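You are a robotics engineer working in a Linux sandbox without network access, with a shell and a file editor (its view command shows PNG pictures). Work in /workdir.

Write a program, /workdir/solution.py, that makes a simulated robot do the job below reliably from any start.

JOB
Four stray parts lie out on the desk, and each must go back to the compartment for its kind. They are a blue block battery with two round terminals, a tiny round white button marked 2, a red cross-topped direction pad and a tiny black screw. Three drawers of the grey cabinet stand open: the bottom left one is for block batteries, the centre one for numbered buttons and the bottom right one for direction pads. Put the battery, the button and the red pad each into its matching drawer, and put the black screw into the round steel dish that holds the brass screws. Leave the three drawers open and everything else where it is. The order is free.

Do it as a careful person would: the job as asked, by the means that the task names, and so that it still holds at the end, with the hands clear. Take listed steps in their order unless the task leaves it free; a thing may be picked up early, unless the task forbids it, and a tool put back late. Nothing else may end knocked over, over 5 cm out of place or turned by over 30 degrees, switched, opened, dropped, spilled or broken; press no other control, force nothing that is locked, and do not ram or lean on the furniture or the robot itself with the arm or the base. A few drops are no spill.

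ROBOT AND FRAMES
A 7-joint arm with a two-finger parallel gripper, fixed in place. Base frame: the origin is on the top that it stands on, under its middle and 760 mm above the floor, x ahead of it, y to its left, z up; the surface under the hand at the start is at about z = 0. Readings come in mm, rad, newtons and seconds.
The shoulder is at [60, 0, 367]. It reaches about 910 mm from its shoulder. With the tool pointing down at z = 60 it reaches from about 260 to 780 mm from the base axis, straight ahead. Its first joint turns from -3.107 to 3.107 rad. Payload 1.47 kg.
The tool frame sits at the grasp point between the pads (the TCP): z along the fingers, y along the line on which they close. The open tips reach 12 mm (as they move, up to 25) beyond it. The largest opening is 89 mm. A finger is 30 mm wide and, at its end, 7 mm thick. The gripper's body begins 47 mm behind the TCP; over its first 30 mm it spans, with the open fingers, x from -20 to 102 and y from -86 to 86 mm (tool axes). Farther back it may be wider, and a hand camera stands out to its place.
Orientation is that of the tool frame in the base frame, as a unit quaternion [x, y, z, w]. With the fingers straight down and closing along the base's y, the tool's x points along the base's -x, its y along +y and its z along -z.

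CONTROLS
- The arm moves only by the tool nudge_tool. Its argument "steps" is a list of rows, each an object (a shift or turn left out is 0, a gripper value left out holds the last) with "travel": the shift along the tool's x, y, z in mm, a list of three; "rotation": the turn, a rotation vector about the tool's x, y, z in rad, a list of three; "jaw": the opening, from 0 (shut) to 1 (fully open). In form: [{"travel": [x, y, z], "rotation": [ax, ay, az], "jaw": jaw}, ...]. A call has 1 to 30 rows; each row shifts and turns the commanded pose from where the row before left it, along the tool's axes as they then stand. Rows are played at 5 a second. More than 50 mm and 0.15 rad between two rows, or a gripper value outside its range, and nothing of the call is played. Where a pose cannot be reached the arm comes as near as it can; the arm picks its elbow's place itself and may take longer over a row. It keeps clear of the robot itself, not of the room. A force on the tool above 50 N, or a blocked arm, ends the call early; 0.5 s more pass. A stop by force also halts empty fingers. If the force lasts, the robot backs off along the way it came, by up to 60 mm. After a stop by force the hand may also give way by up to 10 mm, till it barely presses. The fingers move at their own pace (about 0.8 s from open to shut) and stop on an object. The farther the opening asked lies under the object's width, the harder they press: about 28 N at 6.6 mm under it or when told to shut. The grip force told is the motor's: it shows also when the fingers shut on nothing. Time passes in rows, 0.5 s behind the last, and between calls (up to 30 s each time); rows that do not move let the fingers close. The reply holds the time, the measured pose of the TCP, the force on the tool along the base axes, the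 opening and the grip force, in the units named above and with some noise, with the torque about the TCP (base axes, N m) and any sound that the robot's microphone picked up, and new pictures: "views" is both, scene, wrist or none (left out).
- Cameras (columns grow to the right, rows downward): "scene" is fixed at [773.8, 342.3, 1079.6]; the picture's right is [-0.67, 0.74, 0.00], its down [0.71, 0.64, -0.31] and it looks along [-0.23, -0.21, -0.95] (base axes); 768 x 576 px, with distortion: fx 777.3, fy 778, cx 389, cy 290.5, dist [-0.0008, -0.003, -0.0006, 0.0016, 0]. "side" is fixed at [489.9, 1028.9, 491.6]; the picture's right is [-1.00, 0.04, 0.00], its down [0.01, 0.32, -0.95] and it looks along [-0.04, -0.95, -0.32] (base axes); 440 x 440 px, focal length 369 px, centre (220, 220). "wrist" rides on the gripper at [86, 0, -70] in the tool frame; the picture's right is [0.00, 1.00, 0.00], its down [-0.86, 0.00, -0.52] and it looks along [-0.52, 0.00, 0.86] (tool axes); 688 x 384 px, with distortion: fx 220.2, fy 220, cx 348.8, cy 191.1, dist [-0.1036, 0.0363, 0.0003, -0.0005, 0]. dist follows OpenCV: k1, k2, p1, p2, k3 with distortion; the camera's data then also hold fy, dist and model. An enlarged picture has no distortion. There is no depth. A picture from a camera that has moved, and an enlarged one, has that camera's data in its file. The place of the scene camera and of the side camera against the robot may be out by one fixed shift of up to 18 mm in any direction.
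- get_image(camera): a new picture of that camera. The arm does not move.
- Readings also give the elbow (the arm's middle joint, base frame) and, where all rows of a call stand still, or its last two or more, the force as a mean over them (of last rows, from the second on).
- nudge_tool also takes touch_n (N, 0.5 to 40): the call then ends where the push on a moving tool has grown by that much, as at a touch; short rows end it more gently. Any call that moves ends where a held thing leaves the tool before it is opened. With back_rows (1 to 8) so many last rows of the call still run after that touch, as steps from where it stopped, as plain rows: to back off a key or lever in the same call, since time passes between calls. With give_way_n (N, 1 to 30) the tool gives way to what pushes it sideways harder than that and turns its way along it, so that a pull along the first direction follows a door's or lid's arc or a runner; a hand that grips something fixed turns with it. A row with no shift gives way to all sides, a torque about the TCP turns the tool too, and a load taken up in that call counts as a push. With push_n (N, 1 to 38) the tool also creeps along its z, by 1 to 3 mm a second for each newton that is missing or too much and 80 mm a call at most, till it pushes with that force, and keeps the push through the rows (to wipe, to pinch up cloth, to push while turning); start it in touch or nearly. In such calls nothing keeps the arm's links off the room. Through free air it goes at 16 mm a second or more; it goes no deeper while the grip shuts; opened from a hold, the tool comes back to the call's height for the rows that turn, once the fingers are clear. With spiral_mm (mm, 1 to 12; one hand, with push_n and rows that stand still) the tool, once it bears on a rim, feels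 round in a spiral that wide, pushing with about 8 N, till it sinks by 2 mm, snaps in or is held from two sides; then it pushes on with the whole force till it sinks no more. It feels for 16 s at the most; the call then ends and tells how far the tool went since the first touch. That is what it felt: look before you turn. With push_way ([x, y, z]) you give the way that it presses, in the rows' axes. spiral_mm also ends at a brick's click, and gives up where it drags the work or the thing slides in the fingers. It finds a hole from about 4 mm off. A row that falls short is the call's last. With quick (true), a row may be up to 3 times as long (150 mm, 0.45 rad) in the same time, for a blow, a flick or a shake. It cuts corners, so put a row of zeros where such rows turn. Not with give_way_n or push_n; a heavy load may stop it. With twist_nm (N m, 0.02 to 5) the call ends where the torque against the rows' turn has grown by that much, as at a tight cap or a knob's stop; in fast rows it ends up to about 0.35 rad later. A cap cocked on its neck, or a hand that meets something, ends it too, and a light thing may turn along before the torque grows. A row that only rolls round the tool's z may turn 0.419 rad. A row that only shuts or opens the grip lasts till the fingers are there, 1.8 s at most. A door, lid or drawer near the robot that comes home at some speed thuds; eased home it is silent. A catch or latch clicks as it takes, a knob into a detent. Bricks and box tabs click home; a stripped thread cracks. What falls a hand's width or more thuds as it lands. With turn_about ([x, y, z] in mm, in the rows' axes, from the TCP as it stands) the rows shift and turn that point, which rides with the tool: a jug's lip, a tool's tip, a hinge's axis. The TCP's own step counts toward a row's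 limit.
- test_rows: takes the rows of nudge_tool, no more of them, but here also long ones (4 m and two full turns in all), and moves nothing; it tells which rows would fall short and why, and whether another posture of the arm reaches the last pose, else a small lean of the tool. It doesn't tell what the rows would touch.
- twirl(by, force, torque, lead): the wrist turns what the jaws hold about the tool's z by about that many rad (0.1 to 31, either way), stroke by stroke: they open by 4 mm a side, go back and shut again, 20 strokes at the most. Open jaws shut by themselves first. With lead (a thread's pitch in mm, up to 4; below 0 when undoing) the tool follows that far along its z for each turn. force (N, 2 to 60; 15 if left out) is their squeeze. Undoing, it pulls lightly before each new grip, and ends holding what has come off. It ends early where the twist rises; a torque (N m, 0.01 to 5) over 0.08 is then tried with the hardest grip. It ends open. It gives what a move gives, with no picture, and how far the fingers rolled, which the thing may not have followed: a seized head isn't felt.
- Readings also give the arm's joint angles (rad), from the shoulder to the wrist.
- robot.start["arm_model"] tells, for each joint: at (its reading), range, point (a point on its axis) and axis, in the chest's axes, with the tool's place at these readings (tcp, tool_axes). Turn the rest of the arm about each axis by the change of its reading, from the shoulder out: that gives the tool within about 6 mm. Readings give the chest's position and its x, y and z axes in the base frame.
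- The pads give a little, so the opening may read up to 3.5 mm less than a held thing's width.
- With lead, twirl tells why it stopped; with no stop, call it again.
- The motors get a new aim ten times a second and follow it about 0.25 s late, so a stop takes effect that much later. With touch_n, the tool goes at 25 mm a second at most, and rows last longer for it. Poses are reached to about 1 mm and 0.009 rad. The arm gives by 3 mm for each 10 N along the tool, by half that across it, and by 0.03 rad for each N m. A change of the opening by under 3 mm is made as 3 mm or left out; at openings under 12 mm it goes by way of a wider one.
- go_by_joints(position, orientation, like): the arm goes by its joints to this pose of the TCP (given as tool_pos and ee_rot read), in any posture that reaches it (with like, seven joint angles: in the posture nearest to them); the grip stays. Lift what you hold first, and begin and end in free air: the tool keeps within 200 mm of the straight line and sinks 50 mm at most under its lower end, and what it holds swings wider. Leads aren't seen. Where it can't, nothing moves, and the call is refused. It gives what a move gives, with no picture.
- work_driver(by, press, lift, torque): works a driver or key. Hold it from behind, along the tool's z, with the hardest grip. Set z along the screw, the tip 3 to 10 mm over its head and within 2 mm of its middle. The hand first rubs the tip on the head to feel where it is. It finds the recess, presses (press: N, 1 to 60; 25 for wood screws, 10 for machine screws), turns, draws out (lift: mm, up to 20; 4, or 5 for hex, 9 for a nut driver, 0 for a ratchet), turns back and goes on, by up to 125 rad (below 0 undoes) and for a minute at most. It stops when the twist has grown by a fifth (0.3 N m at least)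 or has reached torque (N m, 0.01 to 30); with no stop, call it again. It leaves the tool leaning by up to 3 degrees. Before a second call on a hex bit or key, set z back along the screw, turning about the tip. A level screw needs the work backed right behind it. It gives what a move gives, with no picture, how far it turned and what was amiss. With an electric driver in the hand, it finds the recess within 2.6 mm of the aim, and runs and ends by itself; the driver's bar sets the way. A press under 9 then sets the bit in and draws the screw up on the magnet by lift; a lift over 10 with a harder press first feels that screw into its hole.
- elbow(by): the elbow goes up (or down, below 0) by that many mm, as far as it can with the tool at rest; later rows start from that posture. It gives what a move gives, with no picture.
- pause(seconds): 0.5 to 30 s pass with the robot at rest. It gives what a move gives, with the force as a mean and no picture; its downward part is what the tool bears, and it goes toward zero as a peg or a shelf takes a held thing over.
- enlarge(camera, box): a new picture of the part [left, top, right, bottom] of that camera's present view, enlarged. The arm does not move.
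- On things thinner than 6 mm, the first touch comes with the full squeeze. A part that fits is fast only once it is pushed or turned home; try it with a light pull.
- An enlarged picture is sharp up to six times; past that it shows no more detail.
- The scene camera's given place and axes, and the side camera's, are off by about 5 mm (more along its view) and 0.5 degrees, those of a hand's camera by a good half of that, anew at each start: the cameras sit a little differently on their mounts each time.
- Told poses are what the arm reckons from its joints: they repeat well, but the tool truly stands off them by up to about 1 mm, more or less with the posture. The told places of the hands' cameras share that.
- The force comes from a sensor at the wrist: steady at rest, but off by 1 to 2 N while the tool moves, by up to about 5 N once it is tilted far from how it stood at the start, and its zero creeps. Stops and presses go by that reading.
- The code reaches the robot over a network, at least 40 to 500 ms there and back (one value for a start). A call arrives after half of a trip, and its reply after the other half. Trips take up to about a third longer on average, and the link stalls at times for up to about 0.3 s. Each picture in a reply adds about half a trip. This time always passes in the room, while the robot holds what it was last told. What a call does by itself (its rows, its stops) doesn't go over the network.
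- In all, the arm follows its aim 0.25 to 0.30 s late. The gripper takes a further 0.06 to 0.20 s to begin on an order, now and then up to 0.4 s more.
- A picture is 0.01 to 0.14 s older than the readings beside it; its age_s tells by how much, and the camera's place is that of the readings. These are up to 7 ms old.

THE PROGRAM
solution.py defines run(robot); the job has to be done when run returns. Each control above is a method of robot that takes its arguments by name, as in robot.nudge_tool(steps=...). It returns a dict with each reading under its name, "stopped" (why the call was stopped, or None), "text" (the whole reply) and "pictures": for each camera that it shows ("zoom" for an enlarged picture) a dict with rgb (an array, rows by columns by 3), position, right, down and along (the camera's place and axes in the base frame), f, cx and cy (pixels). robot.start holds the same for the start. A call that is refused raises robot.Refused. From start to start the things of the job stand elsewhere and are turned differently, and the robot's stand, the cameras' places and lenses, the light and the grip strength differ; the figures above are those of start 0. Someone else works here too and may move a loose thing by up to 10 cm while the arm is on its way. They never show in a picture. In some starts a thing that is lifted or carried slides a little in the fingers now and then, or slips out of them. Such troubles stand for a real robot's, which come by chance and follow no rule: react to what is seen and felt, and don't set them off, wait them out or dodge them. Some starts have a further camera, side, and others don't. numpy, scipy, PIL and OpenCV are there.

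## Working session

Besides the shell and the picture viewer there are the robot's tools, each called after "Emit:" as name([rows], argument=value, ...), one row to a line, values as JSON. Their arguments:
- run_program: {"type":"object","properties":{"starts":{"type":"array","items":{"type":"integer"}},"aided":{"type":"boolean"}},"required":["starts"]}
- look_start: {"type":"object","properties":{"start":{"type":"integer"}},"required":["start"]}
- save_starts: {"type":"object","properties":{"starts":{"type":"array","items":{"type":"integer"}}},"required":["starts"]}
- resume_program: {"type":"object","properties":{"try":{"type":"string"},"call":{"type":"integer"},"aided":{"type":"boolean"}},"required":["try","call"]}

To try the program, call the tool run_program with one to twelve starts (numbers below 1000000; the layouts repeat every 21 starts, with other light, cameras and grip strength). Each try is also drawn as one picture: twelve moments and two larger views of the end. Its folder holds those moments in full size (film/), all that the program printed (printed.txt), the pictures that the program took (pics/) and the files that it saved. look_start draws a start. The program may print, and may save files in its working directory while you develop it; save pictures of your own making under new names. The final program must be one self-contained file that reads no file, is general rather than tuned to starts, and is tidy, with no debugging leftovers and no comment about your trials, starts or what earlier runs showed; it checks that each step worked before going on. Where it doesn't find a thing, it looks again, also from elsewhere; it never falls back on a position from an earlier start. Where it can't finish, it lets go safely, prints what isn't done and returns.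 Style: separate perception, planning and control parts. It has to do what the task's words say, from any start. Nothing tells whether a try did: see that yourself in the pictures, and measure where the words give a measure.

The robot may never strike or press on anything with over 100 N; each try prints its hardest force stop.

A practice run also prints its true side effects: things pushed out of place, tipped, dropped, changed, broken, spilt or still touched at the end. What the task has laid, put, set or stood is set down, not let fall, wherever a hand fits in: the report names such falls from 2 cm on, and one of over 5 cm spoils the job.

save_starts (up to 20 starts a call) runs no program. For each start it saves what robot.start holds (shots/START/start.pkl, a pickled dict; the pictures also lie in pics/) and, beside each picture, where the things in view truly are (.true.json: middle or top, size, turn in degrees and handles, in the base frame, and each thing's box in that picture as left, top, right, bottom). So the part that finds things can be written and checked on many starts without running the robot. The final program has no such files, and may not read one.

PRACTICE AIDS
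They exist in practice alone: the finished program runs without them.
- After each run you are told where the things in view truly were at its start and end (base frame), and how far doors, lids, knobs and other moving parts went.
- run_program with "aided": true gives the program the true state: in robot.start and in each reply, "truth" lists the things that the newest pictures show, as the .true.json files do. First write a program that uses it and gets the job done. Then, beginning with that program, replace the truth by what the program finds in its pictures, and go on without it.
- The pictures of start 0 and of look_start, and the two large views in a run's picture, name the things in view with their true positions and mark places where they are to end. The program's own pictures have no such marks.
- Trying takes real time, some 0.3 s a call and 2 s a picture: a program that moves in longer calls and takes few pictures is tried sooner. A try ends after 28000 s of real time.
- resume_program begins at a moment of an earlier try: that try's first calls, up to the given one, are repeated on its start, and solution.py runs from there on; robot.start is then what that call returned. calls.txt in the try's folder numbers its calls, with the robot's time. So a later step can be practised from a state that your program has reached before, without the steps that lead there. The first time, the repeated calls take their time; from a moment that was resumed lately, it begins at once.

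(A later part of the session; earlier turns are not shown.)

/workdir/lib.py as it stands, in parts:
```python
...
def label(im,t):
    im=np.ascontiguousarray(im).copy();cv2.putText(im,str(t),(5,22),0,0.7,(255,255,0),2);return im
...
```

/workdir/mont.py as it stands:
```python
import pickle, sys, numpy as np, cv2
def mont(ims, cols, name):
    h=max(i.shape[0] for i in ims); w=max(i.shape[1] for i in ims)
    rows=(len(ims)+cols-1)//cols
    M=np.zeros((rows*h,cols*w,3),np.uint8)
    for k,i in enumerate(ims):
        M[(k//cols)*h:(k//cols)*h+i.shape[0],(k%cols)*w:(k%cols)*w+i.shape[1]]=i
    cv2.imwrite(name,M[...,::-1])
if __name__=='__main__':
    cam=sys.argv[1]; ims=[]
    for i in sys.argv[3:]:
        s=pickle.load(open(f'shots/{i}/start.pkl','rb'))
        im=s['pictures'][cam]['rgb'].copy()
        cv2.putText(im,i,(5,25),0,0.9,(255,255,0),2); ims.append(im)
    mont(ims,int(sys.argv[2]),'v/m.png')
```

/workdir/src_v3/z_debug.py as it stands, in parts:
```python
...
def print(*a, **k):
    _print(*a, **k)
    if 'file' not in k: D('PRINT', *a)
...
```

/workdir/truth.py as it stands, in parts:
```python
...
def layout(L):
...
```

Emit:
run_program(starts=[138,139,140,141,142,143,144,145,146,147,148,149])

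```text
start 138: the program ran to its end; ended at 546 s after 203 calls; force stops 0; side effects: none; picture: runs/046_start138/film.png
truly, at the start (base frame, mm): block battery middle [141.0, 451.0, 24.0], turned -65.0 degrees; bottom left spares cabinet drawer inside top [472.0, 401.0, 12.0], turned -90.0 degrees; face button middle [239.0, 117.0, 5.0], turned 62.0 degrees; middle middle spares cabinet drawer inside top [472.0, 285.0, 89.0], turned -90.0 degrees; red direction pad middle [293.0, 167.0, 4.0], turned -141.0 degrees; bottom right spares cabinet drawer inside top [472.0, 169.0, 12.0], turned -90.0 degrees; screw dish middle [61.0, -249.0, 12.0], turned -89.0 degrees; top left spares cabinet drawer middle [590.0, 401.0, 184.0], slid to 0.0 (shut 0.0, open 125.0); top middle spares cabinet drawer middle [590.0, 285.0, 184.0], slid to 0.0 (shut 0.0, open 125.0); face button middle [432.0, 307.0, 94.0], turned -90.0 degrees; middle middle spares cabinet drawer middle [470.0, 285.0, 107.0], slid to 120.0 (shut 0.0, open 125.0); face button middle [472.0, 307.0, 94.0], turned -90.0 degrees; face button middle [472.0, 263.0, 94.0], turned -90.0 degrees; middle left spares cabinet drawer middle [590.0, 401.0, 107.0], slid to 0.0 (shut 0.0, open 125.0); top right spares cabinet drawer middle [590.0, 169.0, 184.0], slid to 0.0 (shut 0.0, open 125.0); black spare shell middle [577.0, 230.0, 620.0], turned -90.0 degrees
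truly, at the end (base frame, mm): block battery middle [464.0, 397.0, 36.0], turned 52.0 degrees; bottom left spares cabinet drawer inside top [472.0, 401.0, 12.0], turned -90.0 degrees; face button middle [450.0, 284.0, 94.0], turned 177.0 degrees; middle middle spares cabinet drawer inside top [472.0, 285.0, 89.0], turned -90.0 degrees; red direction pad middle [463.0, 184.0, 16.0], turned -7.0 degrees; bottom right spares cabinet drawer inside top [472.0, 169.0, 12.0], turned -90.0 degrees; small screw middle [56.0, -254.0, 16.0], turned 148.0 degrees; screw dish middle [61.0, -249.0, 12.0], turned -89.0 degrees; brass screw middle [74.0, -251.0, 16.0], turned -35.0 degrees; brass screw middle [50.0, -246.0, 16.0], turned -155.0 degrees; brass screw middle [49.0, -264.0, 16.0], turned 95.0 degrees; brass screw middle [72.0, -235.0, 16.0], turned -105.0 degrees; grey-faced rumble motor middle [288.0, -332.0, 12.0], turned -86.0 degrees; pouch battery middle [297.0, -305.0, 13.0], turned -62.0 degrees; black precision screwdriver middle [247.0, -387.0, 9.0], turned 161.0 degrees; silver-faced rumble motor middle [311.0, -281.0, 12.0], turned -94.0 degrees
truly, parts that move: top left spares cabinet drawer slides from 0 (shut) to 125 (open) mm: 0 at the start, 0 to 0 on the way, 0 at the end; top middle spares cabinet drawer slides from 0 (shut) to 125 (open) mm: 0 at the start, 0 to 0 on the way, 0 at the end; middle middle spares cabinet drawer slides from 0 (shut) to 125 (open) mm: 120 at the start, 120 to 120 on the way, 120 at the end; middle left spares cabinet drawer slides from 0 (shut) to 125 (open) mm: 0 at the start, 0 to 0 on the way, 0 at the end; top right spares cabinet drawer slides from 0 (shut) to 125 (open) mm: 0 at the start, 0 to 0 on the way,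 0 at the end; bottom right spares cabinet drawer slides from 0 (shut) to 125 (open) mm: 120 at the start, 120 to 120 on the way, 120 at the end; bottom left spares cabinet drawer slides from 0 (shut) to 125 (open) mm: 120 at the start, 120 to 120 on the way, 120 at the end; isopropyl alcohol spray trigger turns from 0 (shut) to 20 (open) degrees: -0 at the start, -0 to -0 on the way, -0 at the end
battery: put away
button: put away
pad: put away
screw: put away
all four parts are put away

start 139: the program ran to its end; ended at 551 s after 209 calls; force stops 0; side effects: none; picture: runs/046_start139/film.png
truly, at the start (base frame, mm): block battery middle [665.0, 72.0, 24.0], turned 1.0 degrees; bottom left spares cabinet drawer inside top [794.0, 127.0, 12.0], turned -135.0 degrees; face button middle [501.0, 163.0, 5.0], turned 170.0 degrees; middle middle spares cabinet drawer inside top [712.0, 45.0, 89.0], turned -135.0 degrees; red direction pad middle [430.0, 44.0, 4.0], turned -172.0 degrees; bottom right spares cabinet drawer inside top [630.0, -37.0, 12.0], turned -135.0 degrees; screw dish middle [301.0, 62.0, 12.0], turned -3.0 degrees; soda crystals tub middle [465.0, -352.0, 664.0], turned -135.0 degrees; isopropyl alcohol spray trigger middle [482.0, -330.0, 180.0], turned to -0.0 degrees (shut 0.0, open 20.0); lid middle [465.0, -352.0, 716.0], turned -135.0 degrees; charge key middle [481.0, -221.0, 27.0], slid to -0.0 (shut 0.0, open 2.0); isopropyl alcohol spray middle [503.0, -352.0, 112.0], turned -45.0 degrees; top right spares cabinet drawer middle [713.0, -121.0, 184.0], slid to 0.0 (shut 0.0, open 125.0); left trigger middle [251.0, -301.0, 40.0], turned to -0.0 degrees (shut 0.0, open 18.0); blue pry tool middle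 [291.0, -191.0, 4.0], turned -128.0 degrees; store key middle [500.0, -240.0, 27.0], slid to -0.0 (shut 0.0, open 2.0)
truly, at the end (base frame, mm): block battery middle [802.0, 137.0, 36.0], turned 145.0 degrees; bottom left spares cabinet drawer inside top [794.0, 127.0, 12.0], turned -135.0 degrees; face button middle [692.0, 67.0, 94.0], turned -100.0 degrees; middle middle spares cabinet drawer inside top [712.0, 45.0, 89.0], turned -135.0 degrees; red direction pad middle [611.0, -21.0, 16.0], turned -23.0 degrees; bottom right spares cabinet drawer inside top [630.0, -37.0, 12.0], turned -135.0 degrees; small screw middle [298.0, 61.0, 16.0], turned 175.0 degrees; screw dish middle [301.0, 62.0, 12.0], turned -3.0 degrees; brass screw middle [315.0, 49.0, 16.0], turned -179.0 degrees; brass screw middle [298.0, 52.0, 16.0], turned -69.0 degrees; brass screw middle [304.0, 75.0, 16.0], turned 51.0 degrees; white cell pack middle [441.0, -13.0, 5.0], turned -132.0 degrees; blue cell pack middle [473.0, -40.0, 5.0], turned -140.0 degrees; black cell pack middle [506.0, -67.0, 5.0], turned -129.0 degrees; blue pry tool middle [291.0, -191.0, 4.0], turned -128.0 degrees; black direction pad middle [617.0, 7.0, 16.0], turned -135.0 degrees
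truly, parts that move: isopropyl alcohol spray trigger turns from 0 (shut) to 20 (open) degrees: -0 at the start, -0 to -0 on the way, -0 at the end; charge key slides from 0 (shut) to 2 (open) mm: -0 at the start, -0 to -0 on the way, -0 at the end; top right spares cabinet drawer slides from 0 (shut) to 125 (open) mm: 0 at the start, 0 to 0 on the way, 0 at the end; left trigger turns from 0 (shut) to 18 (open) degrees: -0 at the start, -0 to -0 on the way, -0 at the end; store key slides from 0 (shut) to 2 (open) mm: -0 at the start, -0 to -0 on the way, -0 at the end; middle middle spares cabinet drawer slides from 0 (shut) to 125 (open) mm: 120 at the start, 120 to 120 on the way, 120 at the end; bottom right spares cabinet drawer slides from 0 (shut) to 125 (open) mm: 120 at the start, 120 to 120 on the way, 120 at the end; top middle spares cabinet drawer slides from 0 (shut) to 125 (open) mm: 0 at the start, 0 to 0 on the way, 0 at the end
battery: it cannot be carried straight from where it lies
battery: put away
button: put away
pad: put away
screw: put away
all four parts are put away

start 140: the program ran to its end; ended at 391 s after 171 calls; force stops 0; side effects: none; picture: runs/046_start140/film.png
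truly, at the start (base frame, mm): block battery middle [667.0, 113.0, 24.0], turned 13.0 degrees; bottom left spares cabinet drawer inside top [829.0, 162.0, 12.0], turned -135.0 degrees; face button middle [381.0, 165.0, 5.0], turned 26.0 degrees; middle middle spares cabinet drawer inside top [747.0, 80.0, 89.0], turned -135.0 degrees; red direction pad middle [494.0, 127.0, 4.0], turned -18.0 degrees; bottom right spares cabinet drawer inside top [665.0, -2.0, 12.0], turned -135.0 degrees; screw dish middle [177.0, 139.0, 12.0], turned -108.0 degrees; repair card middle [396.0, 424.0, 0.0], turned -135.0 degrees; open ink pad middle [566.0, 453.0, 6.0], turned -135.0 degrees; rubber stamp middle [509.0, 538.0, 39.0], turned -135.0 degrees
truly, at the end (base frame, mm): block battery middle [829.0, 181.0, 36.0], turned 47.0 degrees; bottom left spares cabinet drawer inside top [829.0, 163.0, 12.0], turned -135.0 degrees; face button middle [721.0, 105.0, 94.0], turned 104.0 degrees; middle middle spares cabinet drawer inside top [747.0, 80.0, 89.0], turned -135.0 degrees; red direction pad middle [656.0, -4.0, 16.0], turned 119.0 degrees; bottom right spares cabinet drawer inside top [665.0, -2.0, 12.0], turned -135.0 degrees; small screw middle [166.0, 134.0, 16.0], turned 138.0 degrees; screw dish middle [177.0, 139.0, 12.0], turned -108.0 degrees; brass screw middle [189.0, 133.0, 16.0], turned -55.0 degrees; brass screw middle [192.0, 149.0, 16.0], turned -125.0 degrees; brass screw middle [168.0, 145.0, 16.0], turned -175.0 degrees; brass screw middle [161.0, 129.0, 16.0], turned 75.0 degrees; white cell pack middle [476.0, 22.0, 5.0], turned -132.0 degrees; blue pry tool middle [326.0, -156.0, 4.0], turned -128.0 degrees; blue cell pack middle [508.0, -5.0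, 5.0], turned -140.0 degrees; silver-faced rumble motor middle [233.0, -207.0, 12.0], turned -139.0 degrees
truly, parts that move: top right spares cabinet drawer slides from 0 (shut) to 125 (open) mm: 0 at the start, 0 to 0 on the way, 0 at the end; isopropyl alcohol spray trigger turns from 0 (shut) to 20 (open) degrees: -0 at the start, -0 to -0 on the way, -0 at the end; bottom right spares cabinet drawer slides from 0 (shut) to 125 (open) mm: 120 at the start, 120 to 120 on the way, 120 at the end; charge key slides from 0 (shut) to 2 (open) mm: -0 at the start, -0 to -0 on the way, -0 at the end; middle middle spares cabinet drawer slides from 0 (shut) to 125 (open) mm: 120 at the start, 120 to 120 on the way, 120 at the end; bottom left spares cabinet drawer slides from 0 (shut) to 125 (open) mm: 120 at the start, 120 to 120.1 on the way, 120.1 at the end; top middle spares cabinet drawer slides from 0 (shut) to 125 (open) mm: 0 at the start, 0 to 0 on the way, 0 at the end; top left spares cabinet drawer slides from 0 (shut) to 125 (open) mm: 0 at the start, 0 to 0 on the way, 0 at the end
battery: put away
button: put away
pad: put away
screw: put away
all four parts are put away

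start 141: the program ran to its end; ended at 522 s after 219 calls; force stops 0; side effects: none; picture: runs/046_start141/film.png
truly, at the start (base frame, mm): block battery middle [430.0, 211.0, 24.0], turned 102.0 degrees; face button middle [398.0, 237.0, 5.0], turned -79.0 degrees; red direction pad middle [513.0, 107.0, 4.0], turned -69.0 degrees; bottom right spares cabinet drawer inside top [665.0, -2.0, 12.0], turned -135.0 degrees; screw dish middle [299.0, 54.0, 12.0], turned -53.0 degrees; isopropyl alcohol spray trigger middle [517.0, -295.0, 180.0], turned to -0.0 degrees (shut 0.0, open 20.0); white cell pack middle [476.0, 22.0, 5.0], turned -132.0 degrees; blue cell pack middle [508.0, -5.0, 5.0], turned -140.0 degrees; top right spares cabinet drawer middle [749.0, -85.0, 184.0], slid to 0.0 (shut 0.0, open 125.0)
truly, at the end (base frame, mm): block battery middle [836.0, 179.0, 36.0], turned -41.0 degrees; red direction pad middle [648.0, -2.0, 16.0], turned 165.0 degrees; small screw middle [295.0, 54.0, 16.0], turned 118.0 degrees; screw dish middle [299.0, 54.0, 12.0], turned -53.0 degrees; brass screw middle [298.0, 35.0, 16.0], turned 131.0 degrees; brass screw middle [311.0, 61.0, 16.0], turned 1.0 degrees; brass screw middle [289.0, 50.0, 16.0], turned -119.0 degrees; brass screw middle [300.0, 72.0, 16.0], turned -69.0 degrees; white cell pack middle [476.0, 22.0, 5.0], turned -132.0 degrees; blue pry tool middle [326.0, -156.0, 4.0], turned -128.0 degrees; blue cell pack middle [508.0, -5.0, 5.0], turned -140.0 degrees; black cell pack middle [541.0, -32.0, 5.0], turned -129.0 degrees; silver-faced rumble motor middle [233.0, -207.0, 12.0], turned -139.0 degrees; pouch battery middle [207.0, -214.0, 13.0], turned -107.0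 degrees; work mat middle [212.0, -216.0, 2.0], turned -135.0 degrees; inner thumbstick middle [240.0, -243.0, 11.0], turned to 0.0 degrees (shut 0.0, open 22.0)
truly, parts that move: isopropyl alcohol spray trigger turns from 0 (shut) to 20 (open) degrees: -0 at the start, -0 to -0 on the way, -0 at the end; top right spares cabinet drawer slides from 0 (shut) to 125 (open) mm: 0 at the start, 0 to 0 on the way, 0 at the end; charge key slides from 0 (shut) to 2 (open) mm: -0 at the start, -0 to -0 on the way, -0 at the end; bottom right spares cabinet drawer slides from 0 (shut) to 125 (open) mm: 120 at the start, 120 to 120 on the way, 120 at the end; store key slides from 0 (shut) to 2 (open) mm: -0 at the start, -0 to -0 on the way, -0 at the end; middle middle spares cabinet drawer slides from 0 (shut) to 125 (open) mm: 120 at the start, 120 to 120 on the way, 120 at the end; top middle spares cabinet drawer slides from 0 (shut) to 125 (open) mm: 0 at the start, 0 to 0 on the way, 0 at the end; middle right spares cabinet drawer slides from 0 (shut) to 125 (open) mm: 0 at the start, 0 to 0 on the way, 0 at the end
battery: put away
button: put away
pad: the fingers closed to 0.0 mm instead of 25 mm
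pad: the part slipped out of the fingers
pad: put away
screw: put away
all four parts are put away

start 142: the program ran to its end; ended at 602 s after 246 calls; force stops 0; side effects: none; picture: runs/046_start142/film.png
truly, at the start (base frame, mm): block battery middle [258.0, 455.0, 24.0], turned 55.0 degrees; bottom left spares cabinet drawer inside top [471.0, 401.0, 12.0], turned -90.0 degrees; face button middle [203.0, 104.0, 5.0], turned -158.0 degrees; middle middle spares cabinet drawer inside top [471.0, 285.0, 89.0], turned -90.0 degrees; red direction pad middle [254.0, 115.0, 4.0], turned 171.0 degrees; bottom right spares cabinet drawer inside top [471.0, 169.0, 12.0], turned -90.0 degrees; screw dish middle [114.0, -232.0, 12.0], turned -15.0 degrees; black spare shell middle [577.0, 230.0, 620.0], turned -90.0 degrees; blue spare shell middle [577.0, 40.0, 620.0], turned -90.0 degrees; top middle spares cabinet drawer middle [590.0, 285.0, 184.0], slid to 0.0 (shut 0.0, open 125.0); top right spares cabinet drawer middle [590.0, 169.0, 184.0], slid to 0.0 (shut 0.0, open 125.0); middle middle spares cabinet drawer middle [470.0, 285.0, 107.0], slid to 120.0 (shut 0.0, open 125.0); top left spares cabinet drawer middle [590.0, 401.0, 184.0], slid to 0.0 (shut 0.0, open 125.0); face button middle [431.0, 307.0, 94.0], turned -90.0 degrees; face button middle [471.0, 263.0, 94.0], turned -90.0 degrees; face button middle [471.0, 307.0, 94.0], turned -90.0 degrees
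truly, at the end (base frame, mm): block battery middle [456.0, 393.0, 36.0], turned 143.0 degrees; bottom left spares cabinet drawer inside top [472.0, 401.0, 12.0], turned -90.0 degrees; face button middle [449.0, 273.0, 94.0], turned -45.0 degrees; middle middle spares cabinet drawer inside top [471.0, 285.0, 89.0], turned -90.0 degrees; red direction pad middle [448.0, 178.0, 20.0], turned 4.0 degrees; bottom right spares cabinet drawer inside top [471.0, 169.0, 12.0], turned -90.0 degrees; small screw middle [114.0, -233.0, 16.0], turned 123.0 degrees; screw dish middle [114.0, -232.0, 12.0], turned -15.0 degrees; brass screw middle [109.0, -242.0, 16.0], turned -81.0 degrees; brass screw middle [120.0, -219.0, 16.0], turned 66.0 degrees; brass screw middle [125.0, -248.0, 16.0], turned 169.0 degrees; brass screw middle [103.0, -218.0, 16.0], turned -31.0 degrees; red battery lead middle [314.0, -338.0, 34.0]; pouch battery middle [297.0, -305.0, 13.0], turned -62.0 degrees; grey-faced rumble motor middle [289.0, -332.0, 12.0], turned -86.0 degrees; silver-faced rumble motor middle [311.0, -281.0, 12.0], turned -94.0 degrees
truly, parts that move: top middle spares cabinet drawer slides from 0 (shut) to 125 (open) mm: 0 at the start, 0 to 0 on the way, 0 at the end; top right spares cabinet drawer slides from 0 (shut) to 125 (open) mm: 0 at the start, 0 to 0 on the way, 0 at the end; middle middle spares cabinet drawer slides from 0 (shut) to 125 (open) mm: 120 at the start, 120 to 120 on the way, 120 at the end; top left spares cabinet drawer slides from 0 (shut) to 125 (open) mm: 0 at the start, 0 to 0 on the way, 0 at the end; middle right spares cabinet drawer slides from 0 (shut) to 125 (open) mm: 0 at the start, 0 to 0 on the way, 0 at the end; bottom right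 spares cabinet drawer slides from 0 (shut) to 125 (open) mm: 120 at the start, 120 to 120 on the way, 120 at the end; bottom left spares cabinet drawer slides from 0 (shut) to 125 (open) mm: 120 at the start, 119.9 to 120 on the way, 119.9 at the end; left trigger turns from 0 (shut) to 18 (open) degrees: -0 at the start, -0 to -0 on the way, -0 at the end
battery: the part slipped out of the fingers
battery: put away
button: put away
pad: put away
screw: put away
all four parts are put away

start 143: the program ran to its end; ended at 428 s after 166 calls; force stops 0; side effects: none; picture: runs/046_start143/film.png
truly, at the start (base frame, mm): block battery middle [721.0, -173.0, 24.0], turned 85.0 degrees; bottom left spares cabinet drawer inside top [701.0, -472.0, 12.0], turned 180.0 degrees; face button middle [528.0, -194.0, 5.0], turned -7.0 degrees; middle middle spares cabinet drawer inside top [585.0, -472.0, 89.0], turned 180.0 degrees; red direction pad middle [336.0, -270.0, 4.0], turned -63.0 degrees; bottom right spares cabinet drawer inside top [469.0, -472.0, 12.0], turned 180.0 degrees; screw dish middle [212.0, -120.0, 12.0], turned 110.0 degrees; blue spare shell middle [340.0, -577.0, 620.0], turned 180.0 degrees; black spare shell middle [530.0, -577.0, 620.0], turned 180.0 degrees; top right spares cabinet drawer middle [469.0, -590.0, 184.0], slid to 0.0 (shut 0.0, open 125.0); white cell pack middle [352.0, -321.0, 5.0], turned -177.0 degrees; isopropyl alcohol spray trigger middle [157.0, -574.0, 180.0], turned to -0.0 degrees (shut 0.0, open 20.0); blue cell pack middle [356.0, -363.0, 5.0], turned 175.0 degrees
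truly, at the end (base frame, mm): block battery middle [682.0, -438.0, 36.0], turned 179.0 degrees; bottom left spares cabinet drawer inside top [701.0, -472.0, 12.0], turned 180.0 degrees; face button middle [585.0, -440.0, 94.0], turned 91.0 degrees; middle middle spares cabinet drawer inside top [585.0, -472.0, 89.0], turned 180.0 degrees; red direction pad middle [469.0, -452.0, 16.0], turned 79.0 degrees; bottom right spares cabinet drawer inside top [469.0, -472.0, 12.0], turned 180.0 degrees; small screw middle [228.0, -122.0, 16.0], turned -71.0 degrees; screw dish middle [212.0, -120.0, 12.0], turned 110.0 degrees; brass screw middle [223.0, -117.0, 16.0], turned 77.0 degrees; brass screw middle [206.0, -137.0, 16.0], turned 94.0 degrees; white cell pack middle [352.0, -321.0, 5.0], turned -177.0 degrees; blue pry tool middle [120.0, -341.0, 4.0], turned -173.0 degrees; blue cell pack middle [356.0, -363.0, 5.0], turned 175.0 degrees; silver-faced rumble motor middle [18.0, -311.0, 12.0], turned 176.0 degrees; pouch battery middle [-5.0, -297.0, 13.0], turned -152.0 degrees; black cell pack middle [360.0, -405.0, 5.0], turned -174.0 degrees
truly, parts that move: top right spares cabinet drawer slides from 0 (shut) to 125 (open) mm: 0 at the start, 0 to 0 on the way, 0 at the end; isopropyl alcohol spray trigger turns from 0 (shut) to 20 (open) degrees: -0 at the start, -0 to -0 on the way, -0 at the end; bottom right spares cabinet drawer slides from 0 (shut) to 125 (open) mm: 120 at the start, 120 to 120 on the way, 120 at the end; middle middle spares cabinet drawer slides from 0 (shut) to 125 (open) mm: 120 at the start, 120 to 120 on the way, 120 at the end; bottom left spares cabinet drawer slides from 0 (shut) to 125 (open) mm: 120 at the start, 120 to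 120 on the way, 120 at the end; top middle spares cabinet drawer slides from 0 (shut) to 125 (open) mm: 0 at the start, 0 to 0 on the way, 0 at the end; top left spares cabinet drawer slides from 0 (shut) to 125 (open) mm: 0 at the start, 0 to 0 on the way, 0 at the end; left trigger turns from 0 (shut) to 18 (open) degrees: -0 at the start, -0 to -0 on the way, -0 at the end
battery: put away
button: put away
pad: put away
screw: put away
all four parts are put away

start 144: the program ran to its end; ended at 891 s after 323 calls; force stops 0; side effects: none; picture: runs/046_start144/film.png
truly, at the start (base frame, mm): block battery middle [689.0, 17.0, 24.0], turned -74.0 degrees; face button middle [498.0, 161.0, 5.0], turned 136.0 degrees; red direction pad middle [460.0, 61.0, 4.0], turned 39.0 degrees; bottom right spares cabinet drawer inside top [630.0, -37.0, 12.0], turned -135.0 degrees; screw dish middle [279.0, 184.0, 12.0], turned -56.0 degrees; isopropyl alcohol spray trigger middle [482.0, -330.0, 180.0], turned to -0.0 degrees (shut 0.0, open 20.0); isopropyl alcohol spray middle [504.0, -352.0, 112.0], turned -45.0 degrees; pad tester plug middle [508.0, -465.0, 140.0], turned -135.0 degrees; cell charger plug middle [642.0, -331.0, 140.0], turned -135.0 degrees; charge key middle [481.0, -221.0, 27.0], slid to -0.0 (shut 0.0, open 2.0); left trigger middle [251.0, -301.0, 40.0], turned to -0.0 degrees (shut 0.0, open 18.0); controller rear shell middle [334.0, -279.0, 12.0], turned -93.0 degrees; store key middle [500.0, -240.0, 27.0], slid to -0.0 (shut 0.0, open 2.0); blue pry tool middle [291.0, -191.0, 4.0], turned -128.0 degrees; pad tester switch middle [414.0, -379.0, 31.0], slid to 0.0 (shut 0.0, open 10.0); top right spares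 cabinet drawer middle [713.0, -121.0, 184.0], slid to 0.0 (shut 0.0, open 125.0)
truly, at the end (base frame, mm): block battery middle [801.0, 137.0, 36.0], turned -36.0 degrees; face button middle [680.0, 78.0, 94.0], turned -59.0 degrees; red direction pad middle [606.0, -22.0, 16.0], turned 154.0 degrees; small screw middle [278.0, 186.0, 16.0], turned -123.0 degrees; screw dish middle [279.0, 184.0, 12.0], turned -56.0 degrees; brass screw middle [291.0, 189.0, 16.0], turned -2.0 degrees; brass screw middle [280.0, 202.0, 16.0], turned -72.0 degrees; brass screw middle [268.0, 180.0, 16.0], turned -122.0 degrees; brass screw middle [277.0, 165.0, 16.0], turned 128.0 degrees; repair card middle [361.0, 389.0, 0.0], turned -135.0 degrees; white cell pack middle [441.0, -13.0, 5.0], turned -132.0 degrees; blue cell pack middle [473.0, -40.0, 5.0], turned -140.0 degrees; open ink pad middle [530.0, 417.0, 6.0], turned -135.0 degrees; black cell pack middle [506.0, -67.0, 5.0], turned -129.0 degrees; rubber stamp middle [474.0, 502.0, 39.0], turned -135.0 degrees; blue pry tool middle [291.0, -191.0, 4.0], turned -128.0 degrees
truly, parts that move: isopropyl alcohol spray trigger turns from 0 (shut) to 20 (open) degrees: -0 at the start, -0 to -0 on the way, -0 at the end; charge key slides from 0 (shut) to 2 (open) mm: -0 at the start, -0 to -0 on the way, -0 at the end; left trigger turns from 0 (shut) to 18 (open) degrees: -0 at the start, -0 to -0 on the way, -0 at the end; store key slides from 0 (shut) to 2 (open) mm: -0 at the start, -0 to -0 on the way, -0 at the end; pad tester switch slides from 0 (shut) to 10 (open) mm: 0 at the start, 0 to 0 on the way, 0 at the end; top right spares cabinet drawer slides from 0 (shut) to 125 (open) mm: 0 at the start,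 0 to 0 on the way, 0 at the end; inner thumbstick turns from 0 (shut) to 22 (open) degrees: 0 at the start, 0 to 0 on the way, 0 at the end; middle middle spares cabinet drawer slides from 0 (shut) to 125 (open) mm: 120 at the start, 12.2 to 120 on the way, 116.2 at the end
battery: it cannot be carried straight from where it lies
battery: put away
button: the fingers closed to 0.0 mm instead of 10 mm
button: put away
pad: put away
screw: put away
all four parts are put away

start 145: the program ran to its end; ended at 426 s after 172 calls; force stops 0; side effects: none; picture: runs/046_start145/film.png
truly, at the start (base frame, mm): block battery middle [539.0, 327.0, 24.0], turned 111.0 degrees; bottom left spares cabinet drawer inside top [794.0, 127.0, 12.0], turned -135.0 degrees; face button middle [344.0, 170.0, 5.0], turned 43.0 degrees; middle middle spares cabinet drawer inside top [712.0, 45.0, 89.0], turned -135.0 degrees; red direction pad middle [471.0, 54.0, 4.0], turned 78.0 degrees; bottom right spares cabinet drawer inside top [630.0, -37.0, 12.0], turned -135.0 degrees; screw dish middle [262.0, 89.0, 12.0], turned 68.0 degrees; white cell pack middle [441.0, -13.0, 5.0], turned -132.0 degrees; blue cell pack middle [473.0, -40.0, 5.0], turned -140.0 degrees; blue spare shell middle [613.0, -203.0, 620.0], turned -135.0 degrees; face button middle [699.0, 89.0, 94.0], turned -135.0 degrees; black cell pack middle [506.0, -67.0, 5.0], turned -129.0 degrees; middle middle spares cabinet drawer middle [711.0, 46.0, 107.0], slid to 120.0 (shut 0.0, open 125.0); face button middle [696.0, 29.0, 94.0], turned -135.0 degrees; top right spares cabinet drawer middle [713.0, -121.0, 184.0], slid to 0.0 (shut 0.0, open 125.0)
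truly, at the end (base frame, mm): block battery middle [809.0, 134.0, 36.0], turned -33.0 degrees; bottom left spares cabinet drawer inside top [794.0, 127.0, 12.0], turned -135.0 degrees; face button middle [684.0, 61.0, 94.0], turned 123.0 degrees; middle middle spares cabinet drawer inside top [712.0, 45.0, 89.0], turned -135.0 degrees; red direction pad middle [610.0, -21.0, 16.0], turned 146.0 degrees; bottom right spares cabinet drawer inside top [630.0, -37.0, 12.0], turned -135.0 degrees; small screw middle [261.0, 90.0, 16.0], turned -173.0 degrees; screw dish middle [262.0, 89.0, 12.0], turned 68.0 degrees; brass screw middle [278.0, 98.0, 16.0], turned -108.0 degrees; brass screw middle [270.0, 83.0, 16.0], turned 2.0 degrees; brass screw middle [250.0, 96.0, 16.0], turned 122.0 degrees; brass screw middle [246.0, 80.0, 16.0], turned 52.0 degrees; white cell pack middle [441.0, -13.0, 5.0], turned -132.0 degrees; blue cell pack middle [473.0, -40.0, 5.0], turned -140.0 degrees
truly, parts that move: middle middle spares cabinet drawer slides from 0 (shut) to 125 (open) mm: 120 at the start, 120 to 120 on the way, 120 at the end; top right spares cabinet drawer slides from 0 (shut) to 125 (open) mm: 0 at the start, 0 to 0 on the way, 0 at the end; bottom right spares cabinet drawer slides from 0 (shut) to 125 (open) mm: 120 at the start, 120 to 120 on the way, 120 at the end; bottom left spares cabinet drawer slides from 0 (shut) to 125 (open) mm: 120 at the start, 120 to 120 on the way, 120 at the end; top middle spares cabinet drawer slides from 0 (shut) to 125 (open) mm: 0 at the start, 0 to 0 on the way, 0 at the end; top left spares cabinet drawer slides from 0 (shut) to 125 (open) mm: 0 at the start, 0 to 0 on the way, 0 at the end; isopropyl alcohol spray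 trigger turns from 0 (shut) to 20 (open) degrees: -0 at the start, -0 to -0 on the way, -0 at the end; left trigger turns from 0 (shut) to 18 (open) degrees: -0 at the start, -0 to -0 on the way, -0 at the end
battery: put away
button: put away
pad: put away
screw: put away
all four parts are put away

start 146: the program ran to its end; ended at 441 s after 183 calls; force stops 0; side effects: none; picture: runs/046_start146/film.png
truly, at the start (base frame, mm): block battery middle [474.0, 349.0, 24.0], turned -89.0 degrees; bottom left spares cabinet drawer inside top [829.0, 233.0, 12.0], turned -135.0 degrees; face button middle [392.0, 178.0, 5.0], turned 84.0 degrees; middle middle spares cabinet drawer inside top [747.0, 151.0, 89.0], turned -135.0 degrees; red direction pad middle [472.0, 173.0, 4.0], turned -137.0 degrees; bottom right spares cabinet drawer inside top [665.0, 69.0, 12.0], turned -135.0 degrees; screw dish middle [221.0, 140.0, 12.0], turned -172.0 degrees
truly, at the end (base frame, mm): block battery middle [790.0, 247.0, 36.0], turned -127.0 degrees; bottom left spares cabinet drawer inside top [829.0, 233.0, 12.0], turned -135.0 degrees; face button middle [714.0, 183.0, 94.0], turned 157.0 degrees; middle middle spares cabinet drawer inside top [747.0, 151.0, 89.0], turned -135.0 degrees; red direction pad middle [655.0, 78.0, 16.0], turned -18.0 degrees; bottom right spares cabinet drawer inside top [665.0, 69.0, 12.0], turned -135.0 degrees; small screw middle [214.0, 142.0, 16.0], turned -40.0 degrees; screw dish middle [221.0, 140.0, 12.0], turned -172.0 degrees; brass screw middle [222.0, 151.0, 16.0], turned 122.0 degrees; brass screw middle [236.0, 131.0, 16.0], turned 172.0 degrees; white cell pack middle [476.0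, 93.0, 5.0], turned -132.0 degrees; blue pry tool middle [326.0, -85.0, 4.0], turned -128.0 degrees
truly, parts that move: isopropyl alcohol spray trigger turns from 0 (shut) to 20 (open) degrees: -0 at the start, -0 to -0 on the way, -0 at the end; charge key slides from 0 (shut) to 2 (open) mm: -0 at the start, -0 to -0 on the way, -0 at the end; top right spares cabinet drawer slides from 0 (shut) to 125 (open) mm: 0 at the start, 0 to 0 on the way, 0 at the end; store key slides from 0 (shut) to 2 (open) mm: -0 at the start, -0 to -0 on the way, -0 at the end; bottom right spares cabinet drawer slides from 0 (shut) to 125 (open) mm: 120 at the start, 120 to 120 on the way, 120 at the end; middle middle spares cabinet drawer slides from 0 (shut) to 125 (open) mm: 120 at the start, 120 to 120 on the way, 120 at the end; bottom left spares cabinet drawer slides from 0 (shut) to 125 (open) mm: 120 at the start, 120 to 120.3 on the way, 120.3 at the end; top middle spares cabinet drawer slides from 0 (shut) to 125 (open) mm: 0 at the start, 0 to 0 on the way, 0 at the end
battery: put away
button: the fingers closed to 0.0 mm instead of 10 mm
button: put away
pad: put away
screw: put away
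all four parts are put away

start 147: the program ran to its end; ended at 510 s after 191 calls; force stops 0; side effects: none; picture: runs/046_start147/film.png
truly, at the start (base frame, mm): block battery middle [570.0, 398.0, 24.0], turned 11.0 degrees; bottom left spares cabinet drawer inside top [864.0, 198.0, 12.0], turned -135.0 degrees; face button middle [454.0, 144.0, 5.0], turned 61.0 degrees; middle middle spares cabinet drawer inside top [782.0, 116.0, 89.0], turned -135.0 degrees; red direction pad middle [591.0, 93.0, 4.0], turned -26.0 degrees; bottom right spares cabinet drawer inside top [700.0, 34.0, 12.0], turned -135.0 degrees; screw dish middle [245.0, 188.0, 12.0], turned 125.0 degrees; repair card middle [431.0, 460.0, 0.0], turned -135.0 degrees; white cell pack middle [511.0, 57.0, 5.0], turned -132.0 degrees
truly, at the end (base frame, mm): block battery middle [845.0, 199.0, 25.0], turned -42.0 degrees; face button middle [744.0, 146.0, 94.0], turned 177.0 degrees; middle middle spares cabinet drawer inside top [782.0, 116.0, 89.0], turned -135.0 degrees; red direction pad middle [692.0, 38.0, 16.0], turned -7.0 degrees; bottom right spares cabinet drawer inside top [700.0, 34.0, 12.0], turned -135.0 degrees; small screw middle [242.0, 184.0, 16.0], turned 146.0 degrees; screw dish middle [245.0, 188.0, 12.0], turned 125.0 degrees; brass screw middle [255.0, 194.0, 16.0], turned 93.0 degrees; brass screw middle [246.0, 207.0, 16.0], turned -51.0 degrees; brass screw middle [244.0, 170.0, 16.0], turned 109.0 degrees; brass screw middle [232.0, 182.0, 16.0], turned 179.0 degrees
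truly, parts that move: isopropyl alcohol spray trigger turns from 0 (shut) to 20 (open) degrees: -0 at the start, -0 to -0 on the way, -0 at the end; charge key slides from 0 (shut) to 2 (open) mm: -0 at the start, -0 to -0 on the way, -0 at the end; top right spares cabinet drawer slides from 0 (shut) to 125 (open) mm: 0 at the start, 0 to 0 on the way, 0 at the end; bottom right spares cabinet drawer slides from 0 (shut) to 125 (open) mm: 120 at the start, 120 to 120 on the way, 120 at the end; store key slides from 0 (shut) to 2 (open) mm: -0 at the start, -0 to -0 on the way, -0 at the end; middle middle spares cabinet drawer slides from 0 (shut) to 125 (open) mm: 120 at the start, 120 to 120 on the way, 120 at the end; bottom left spares cabinet drawer slides from 0 (shut) to 125 (open) mm: 120 at the start, 120 to 120.2 on the way, 120.2 at the end; top middle spares cabinet drawer slides from 0 (shut) to 125 (open) mm: 0 at the start, 0 to 0 on the way, 0 at the end
battery: it cannot be carried straight from where it lies
battery: put away
button: put away
pad: put away
screw: put away
all four parts are put away

start 148: the program ran to its end; ended at 429 s after 172 calls; force stops 0; side effects: none; picture: runs/046_start148/film.png
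truly, at the start (base frame, mm): block battery middle [609.0, 420.0, 24.0], turned 47.0 degrees; bottom left spares cabinet drawer inside top [829.0, 162.0, 12.0], turned -135.0 degrees; face button middle [426.0, 216.0, 5.0], turned 54.0 degrees; middle middle spares cabinet drawer inside top [747.0, 80.0, 89.0], turned -135.0 degrees; red direction pad middle [489.0, 96.0, 4.0], turned 9.0 degrees; bottom right spares cabinet drawer inside top [665.0, -2.0, 12.0], turned -135.0 degrees; screw dish middle [189.0, 158.0, 12.0], turned -23.0 degrees; white cell pack middle [476.0, 22.0, 5.0], turned -132.0 degrees; blue cell pack middle [508.0, -5.0, 5.0], turned -140.0 degrees
truly, at the end (base frame, mm): block battery middle [790.0, 172.0, 36.0], turned -44.0 degrees; bottom left spares cabinet drawer inside top [829.0, 162.0, 12.0], turned -135.0 degrees; face button middle [723.0, 105.0, 94.0], turned 132.0 degrees; middle middle spares cabinet drawer inside top [747.0, 80.0, 89.0], turned -135.0 degrees; red direction pad middle [673.0, 1.0, 16.0], turned 107.0 degrees; bottom right spares cabinet drawer inside top [665.0, -2.0, 12.0], turned -135.0 degrees; small screw middle [199.0, 163.0, 16.0], turned -66.0 degrees; screw dish middle [189.0, 158.0, 12.0], turned -23.0 degrees; brass screw middle [197.0, 170.0, 16.0], turned 31.0 degrees; brass screw middle [181.0, 174.0, 16.0], turned -39.0 degrees; brass screw middle [183.0, 150.0, 16.0], turned -89.0 degrees; white cell pack middle [476.0, 22.0, 5.0], turned -132.0 degrees; repair card middle [396.0, 424.0, 0.0], turned -135.0 degrees; blue cell pack middle [508.0, -5.0, 5.0], turned -140.0 degrees; blue pry tool middle [326.0, -156.0, 4.0], turned -128.0 degrees
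truly, parts that move: top right spares cabinet drawer slides from 0 (shut) to 125 (open) mm: 0 at the start, 0 to 0 on the way, 0 at the end; bottom right spares cabinet drawer slides from 0 (shut) to 125 (open) mm: 120 at the start, 120 to 120 on the way, 120 at the end; isopropyl alcohol spray trigger turns from 0 (shut) to 20 (open) degrees: -0 at the start, -0 to -0 on the way, -0 at the end; middle middle spares cabinet drawer slides from 0 (shut) to 125 (open) mm: 120 at the start, 119.9 to 120 on the way, 119.9 at the end; bottom left spares cabinet drawer slides from 0 (shut) to 125 (open) mm: 120 at the start, 120 to 120.1 on the way, 120.1 at the end; top middle spares cabinet drawer slides from 0 (shut) to 125 (open) mm: 0 at the start, 0 to 0 on the way, 0 at the end; top left spares cabinet drawer slides from 0 (shut) to 125 (open) mm: 0 at the start, 0 to 0 on the way, 0 at the end; left trigger turns from 0 (shut) to 18 (open) degrees: -0 at the start, -0 to -0 on the way, -0 at the end
battery: put away
button: put away
pad: put away
screw: put away
all four parts are put away

start 149: the program ran to its end; ended at 406 s after 167 calls; force stops 0; side effects: none; picture: runs/046_start149/film.png
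truly, at the start (base frame, mm): block battery middle [508.0, 274.0, 24.0], turned 33.0 degrees; bottom left spares cabinet drawer inside top [794.0, 198.0, 12.0], turned -135.0 degrees; face button middle [380.0, 235.0, 5.0], turned 30.0 degrees; middle middle spares cabinet drawer inside top [712.0, 116.0, 89.0], turned -135.0 degrees; red direction pad middle [466.0, 185.0, 4.0], turned 152.0 degrees; bottom right spares cabinet drawer inside top [630.0, 34.0, 12.0], turned -135.0 degrees; screw dish middle [320.0, 128.0, 12.0], turned 2.0 degrees
truly, at the end (base frame, mm): block battery middle [798.0, 211.0, 36.0], turned 145.0 degrees; bottom left spares cabinet drawer inside top [794.0, 198.0, 12.0], turned -135.0 degrees; face button middle [684.0, 144.0, 94.0], turned 108.0 degrees; middle middle spares cabinet drawer inside top [712.0, 116.0, 89.0], turned -135.0 degrees; red direction pad middle [617.0, 61.0, 21.0], turned -44.0 degrees; bottom right spares cabinet drawer inside top [630.0, 34.0, 12.0], turned -135.0 degrees; small screw middle [309.0, 126.0, 16.0], turned 104.0 degrees; screw dish middle [320.0, 128.0, 12.0], turned 2.0 degrees; brass screw middle [318.0, 117.0, 16.0], turned -65.0 degrees; brass screw middle [322.0, 141.0, 16.0], turned 55.0 degrees; brass screw middle [335.0, 116.0, 16.0], turned -175.0 degrees; white cell pack middle [441.0, 57.0, 5.0], turned -132.0 degrees; blue cell pack middle [473.0, 31.0, 5.0], turned -140.0 degrees; black cell pack middle [506.0, 4.0, 5.0], turned -129.0 degrees; blue pry tool middle [291.0, -121.0, 4.0], turned -128.0 degrees; black direction pad middle [617.0, 78.0, 16.0], turned -135.0 degrees
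truly, parts that move: top right spares cabinet drawer slides from 0 (shut) to 125 (open) mm: 0 at the start, 0 to 0 on the way, 0 at the end; bottom right spares cabinet drawer slides from 0 (shut) to 125 (open) mm: 120 at the start, 120 to 120 on the way, 120 at the end; isopropyl alcohol spray trigger turns from 0 (shut) to 20 (open) degrees: -0 at the start, -0 to -0 on the way, -0 at the end; middle middle spares cabinet drawer slides from 0 (shut) to 125 (open) mm: 120 at the start, 120 to 120 on the way, 120 at the end; bottom left spares cabinet drawer slides from 0 (shut) to 125 (open) mm: 120 at the start, 120 to 120 on the way, 120 at the end; top middle spares cabinet drawer slides from 0 (shut) to 125 (open) mm: 0 at the start, 0 to 0 on the way, 0 at the end; top left spares cabinet drawer slides from 0 (shut) to 125 (open) mm: 0 at the start, 0 to 0 on the way, 0 at the end; charge key slides from 0 (shut) to 2 (open) mm: -0 at the start, -0 to -0 on the way, -0 at the end
battery: put away
button: put away
pad: put away
screw: put away
all four parts are put away
```

```bash
cd /workdir && cat > chk.py <<'E'
import numpy as np, truth
E={138:[(464,397,36),(450,284,94),(463,184,16),(56,-254,16),(61,-249)],
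139:[(802,137,36),(692,67,94),(611,-21,16),(298,61,16),(301,62)],
140:[(829,181,36),(721,105,94),(656,-4,16),(166,134,16),(177,139)],
141:[(836,179,36),None,(648,-2,16),(295,54,16),(299,54)],
142:[(456,393,36),(449,273,94),(448,178,20),(114,-233,16),(114,-232)],
143:[(682,-438,36),(585,-440,94),(469,-452,16),(228,-122,16),(212,-120)],
144:[(801,137,36),(680,78,94),(606,-22,16),(278,186,16),(279,184)],
145:[(809,134,36),(684,61,94),(610,-21,16),(261,90,16),(262,89)],
146:[(790,247,36),(714,183,94),(655,78,16),(214,142,16),(221,140)],
147:[(845,199,25),(744,146,94),(692,38,16),(242,184,16),(245,188)],
148:[(790,172,36),(723,105,94),(673,1,16),(199,163,16),(189,158)],
149:[(798,211,36),(684,144,94),(617,61,21),(309,126,16),(320,128)]}
for s,e in E.items():
    _,o,u,v=truth.layout(s%21); out=[]
    for p,off in zip(e,(116,0,-116)):
        if p is None: out.append('not listed'); continue
        d=np.array(p[:2])-o; x,y=d@u,d@v-off
        out.append('(%d,%d,z%d)%s'%(x,y,p[2],'' if abs(x)<72 and abs(y)<51 else ' OUT'))
    print(s,*out,'screw %.0f mm from dish middle'%np.hypot(*(np.array(e[3][:2])-e[4])))
E
python3 chk.py; ls runs/046_start141/pics | grep png | tr '\n' ' '; cat fin.py
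```

```text
138 (6,-4,z36) (21,0,z94) (8,15,z16) screw 7 mm from dish middle
139 (1,12,z36) (29,1,z94) (24,-2,z16) screw 3 mm from dish middle
140 (13,13,z36) (36,0,z94) (4,-7,z16) screw 12 mm from dish middle
141 (7,16,z36) not listed (12,-11,z16) screw 4 mm from dish middle
142 (15,-8,z36) (23,-11,z94) (24,9,z20) screw 1 mm from dish middle
143 (34,-19,z36) (32,0,z94) (19,0,z16) screw 16 mm from dish middle
144 (2,11,z36) (45,0,z94) (27,-6,z16) screw 2 mm from dish middle
145 (-5,15,z36) (31,-8,z94) (25,-2,z16) screw 1 mm from dish middle
146 (37,-17,z36) (45,0,z94) (13,0,z16) screw 7 mm from dish middle
147 (14,-12,z25) (48,-5,z94) (8,-2,z16) screw 5 mm from dish middle
148 (34,-20,z36) (34,0,z94) (-3,7,z16) screw 11 mm from dish middle
149 (6,11,z36) (39,0,z94) (28,9,z21) screw 11 mm from dish middle
000_scene.png 000_side.png 000_wrist.png 004_zoom.png 005_zoom.png 014_zoom.png 015_zoom.png 019_zoom.png 023_zoom.png 027_zoom.png 031_zoom.png 035_zoom.png 039_zoom.png 046_zoom.png 051_zoom.png 058_zoom.png 089_zoom.png 092_zoom.png 096_zoom.png 102_zoom.png 125_zoom.png 129_zoom.png 133_zoom.png 140_zoom.png 156_zoom.png 160_zoom.png 161_zoom.png 164_zoom.png 168_zoom.png 174_zoom.png 188_zoom.png 191_zoom.png 195_zoom.png 198_zoom.png 203_zoom.png 228_zoom.png 231_zoom.png 234_zoom.png 241_zoom.png 249_zoom.png 256_zoom.png # last picture of each place after a part went in
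from lib import *
ims=[]
for run in sys.argv[1:]:
    L=load(run); last={}
    for e in L['log']:
        if e['tag']=='retake':
            p=Cabinet(*e['cab']).to_local(e['v'].position)
            last['dish' if p[0]>120 or abs(p[1])>200 else 'bat' if p[1]<-58 else 'pad' if p[1]>58 else 'btn']=e['v'].rgb
    for k in('bat','btn','pad','dish'):
        im=last.get(k,np.zeros((384,688,3),np.uint8)); im=np.clip(im*(80/max(np.median(im),20)),0,255).astype(np.uint8) if k!='dish' else im
        ims.append(label(cv2.resize(im[:,100:600],(340,260)),run+' '+k))
mont(ims,4,'v/m.png')
```

```bash
cd /workdir && python3 - <<'E'
from lib import *
d='runs/046_start141/pics/'
ims=[]
for n in ('092','125'):
    im=cv2.imread(d+n+'_zoom.png')[...,::-1].astype(float); im=np.clip(im*(80/max(np.median(im),20)),0,255).astype(np.uint8)
    ims.append(label(im,n))
mont(ims,2,'v/m.png')
E
```

```text
(no output)
```

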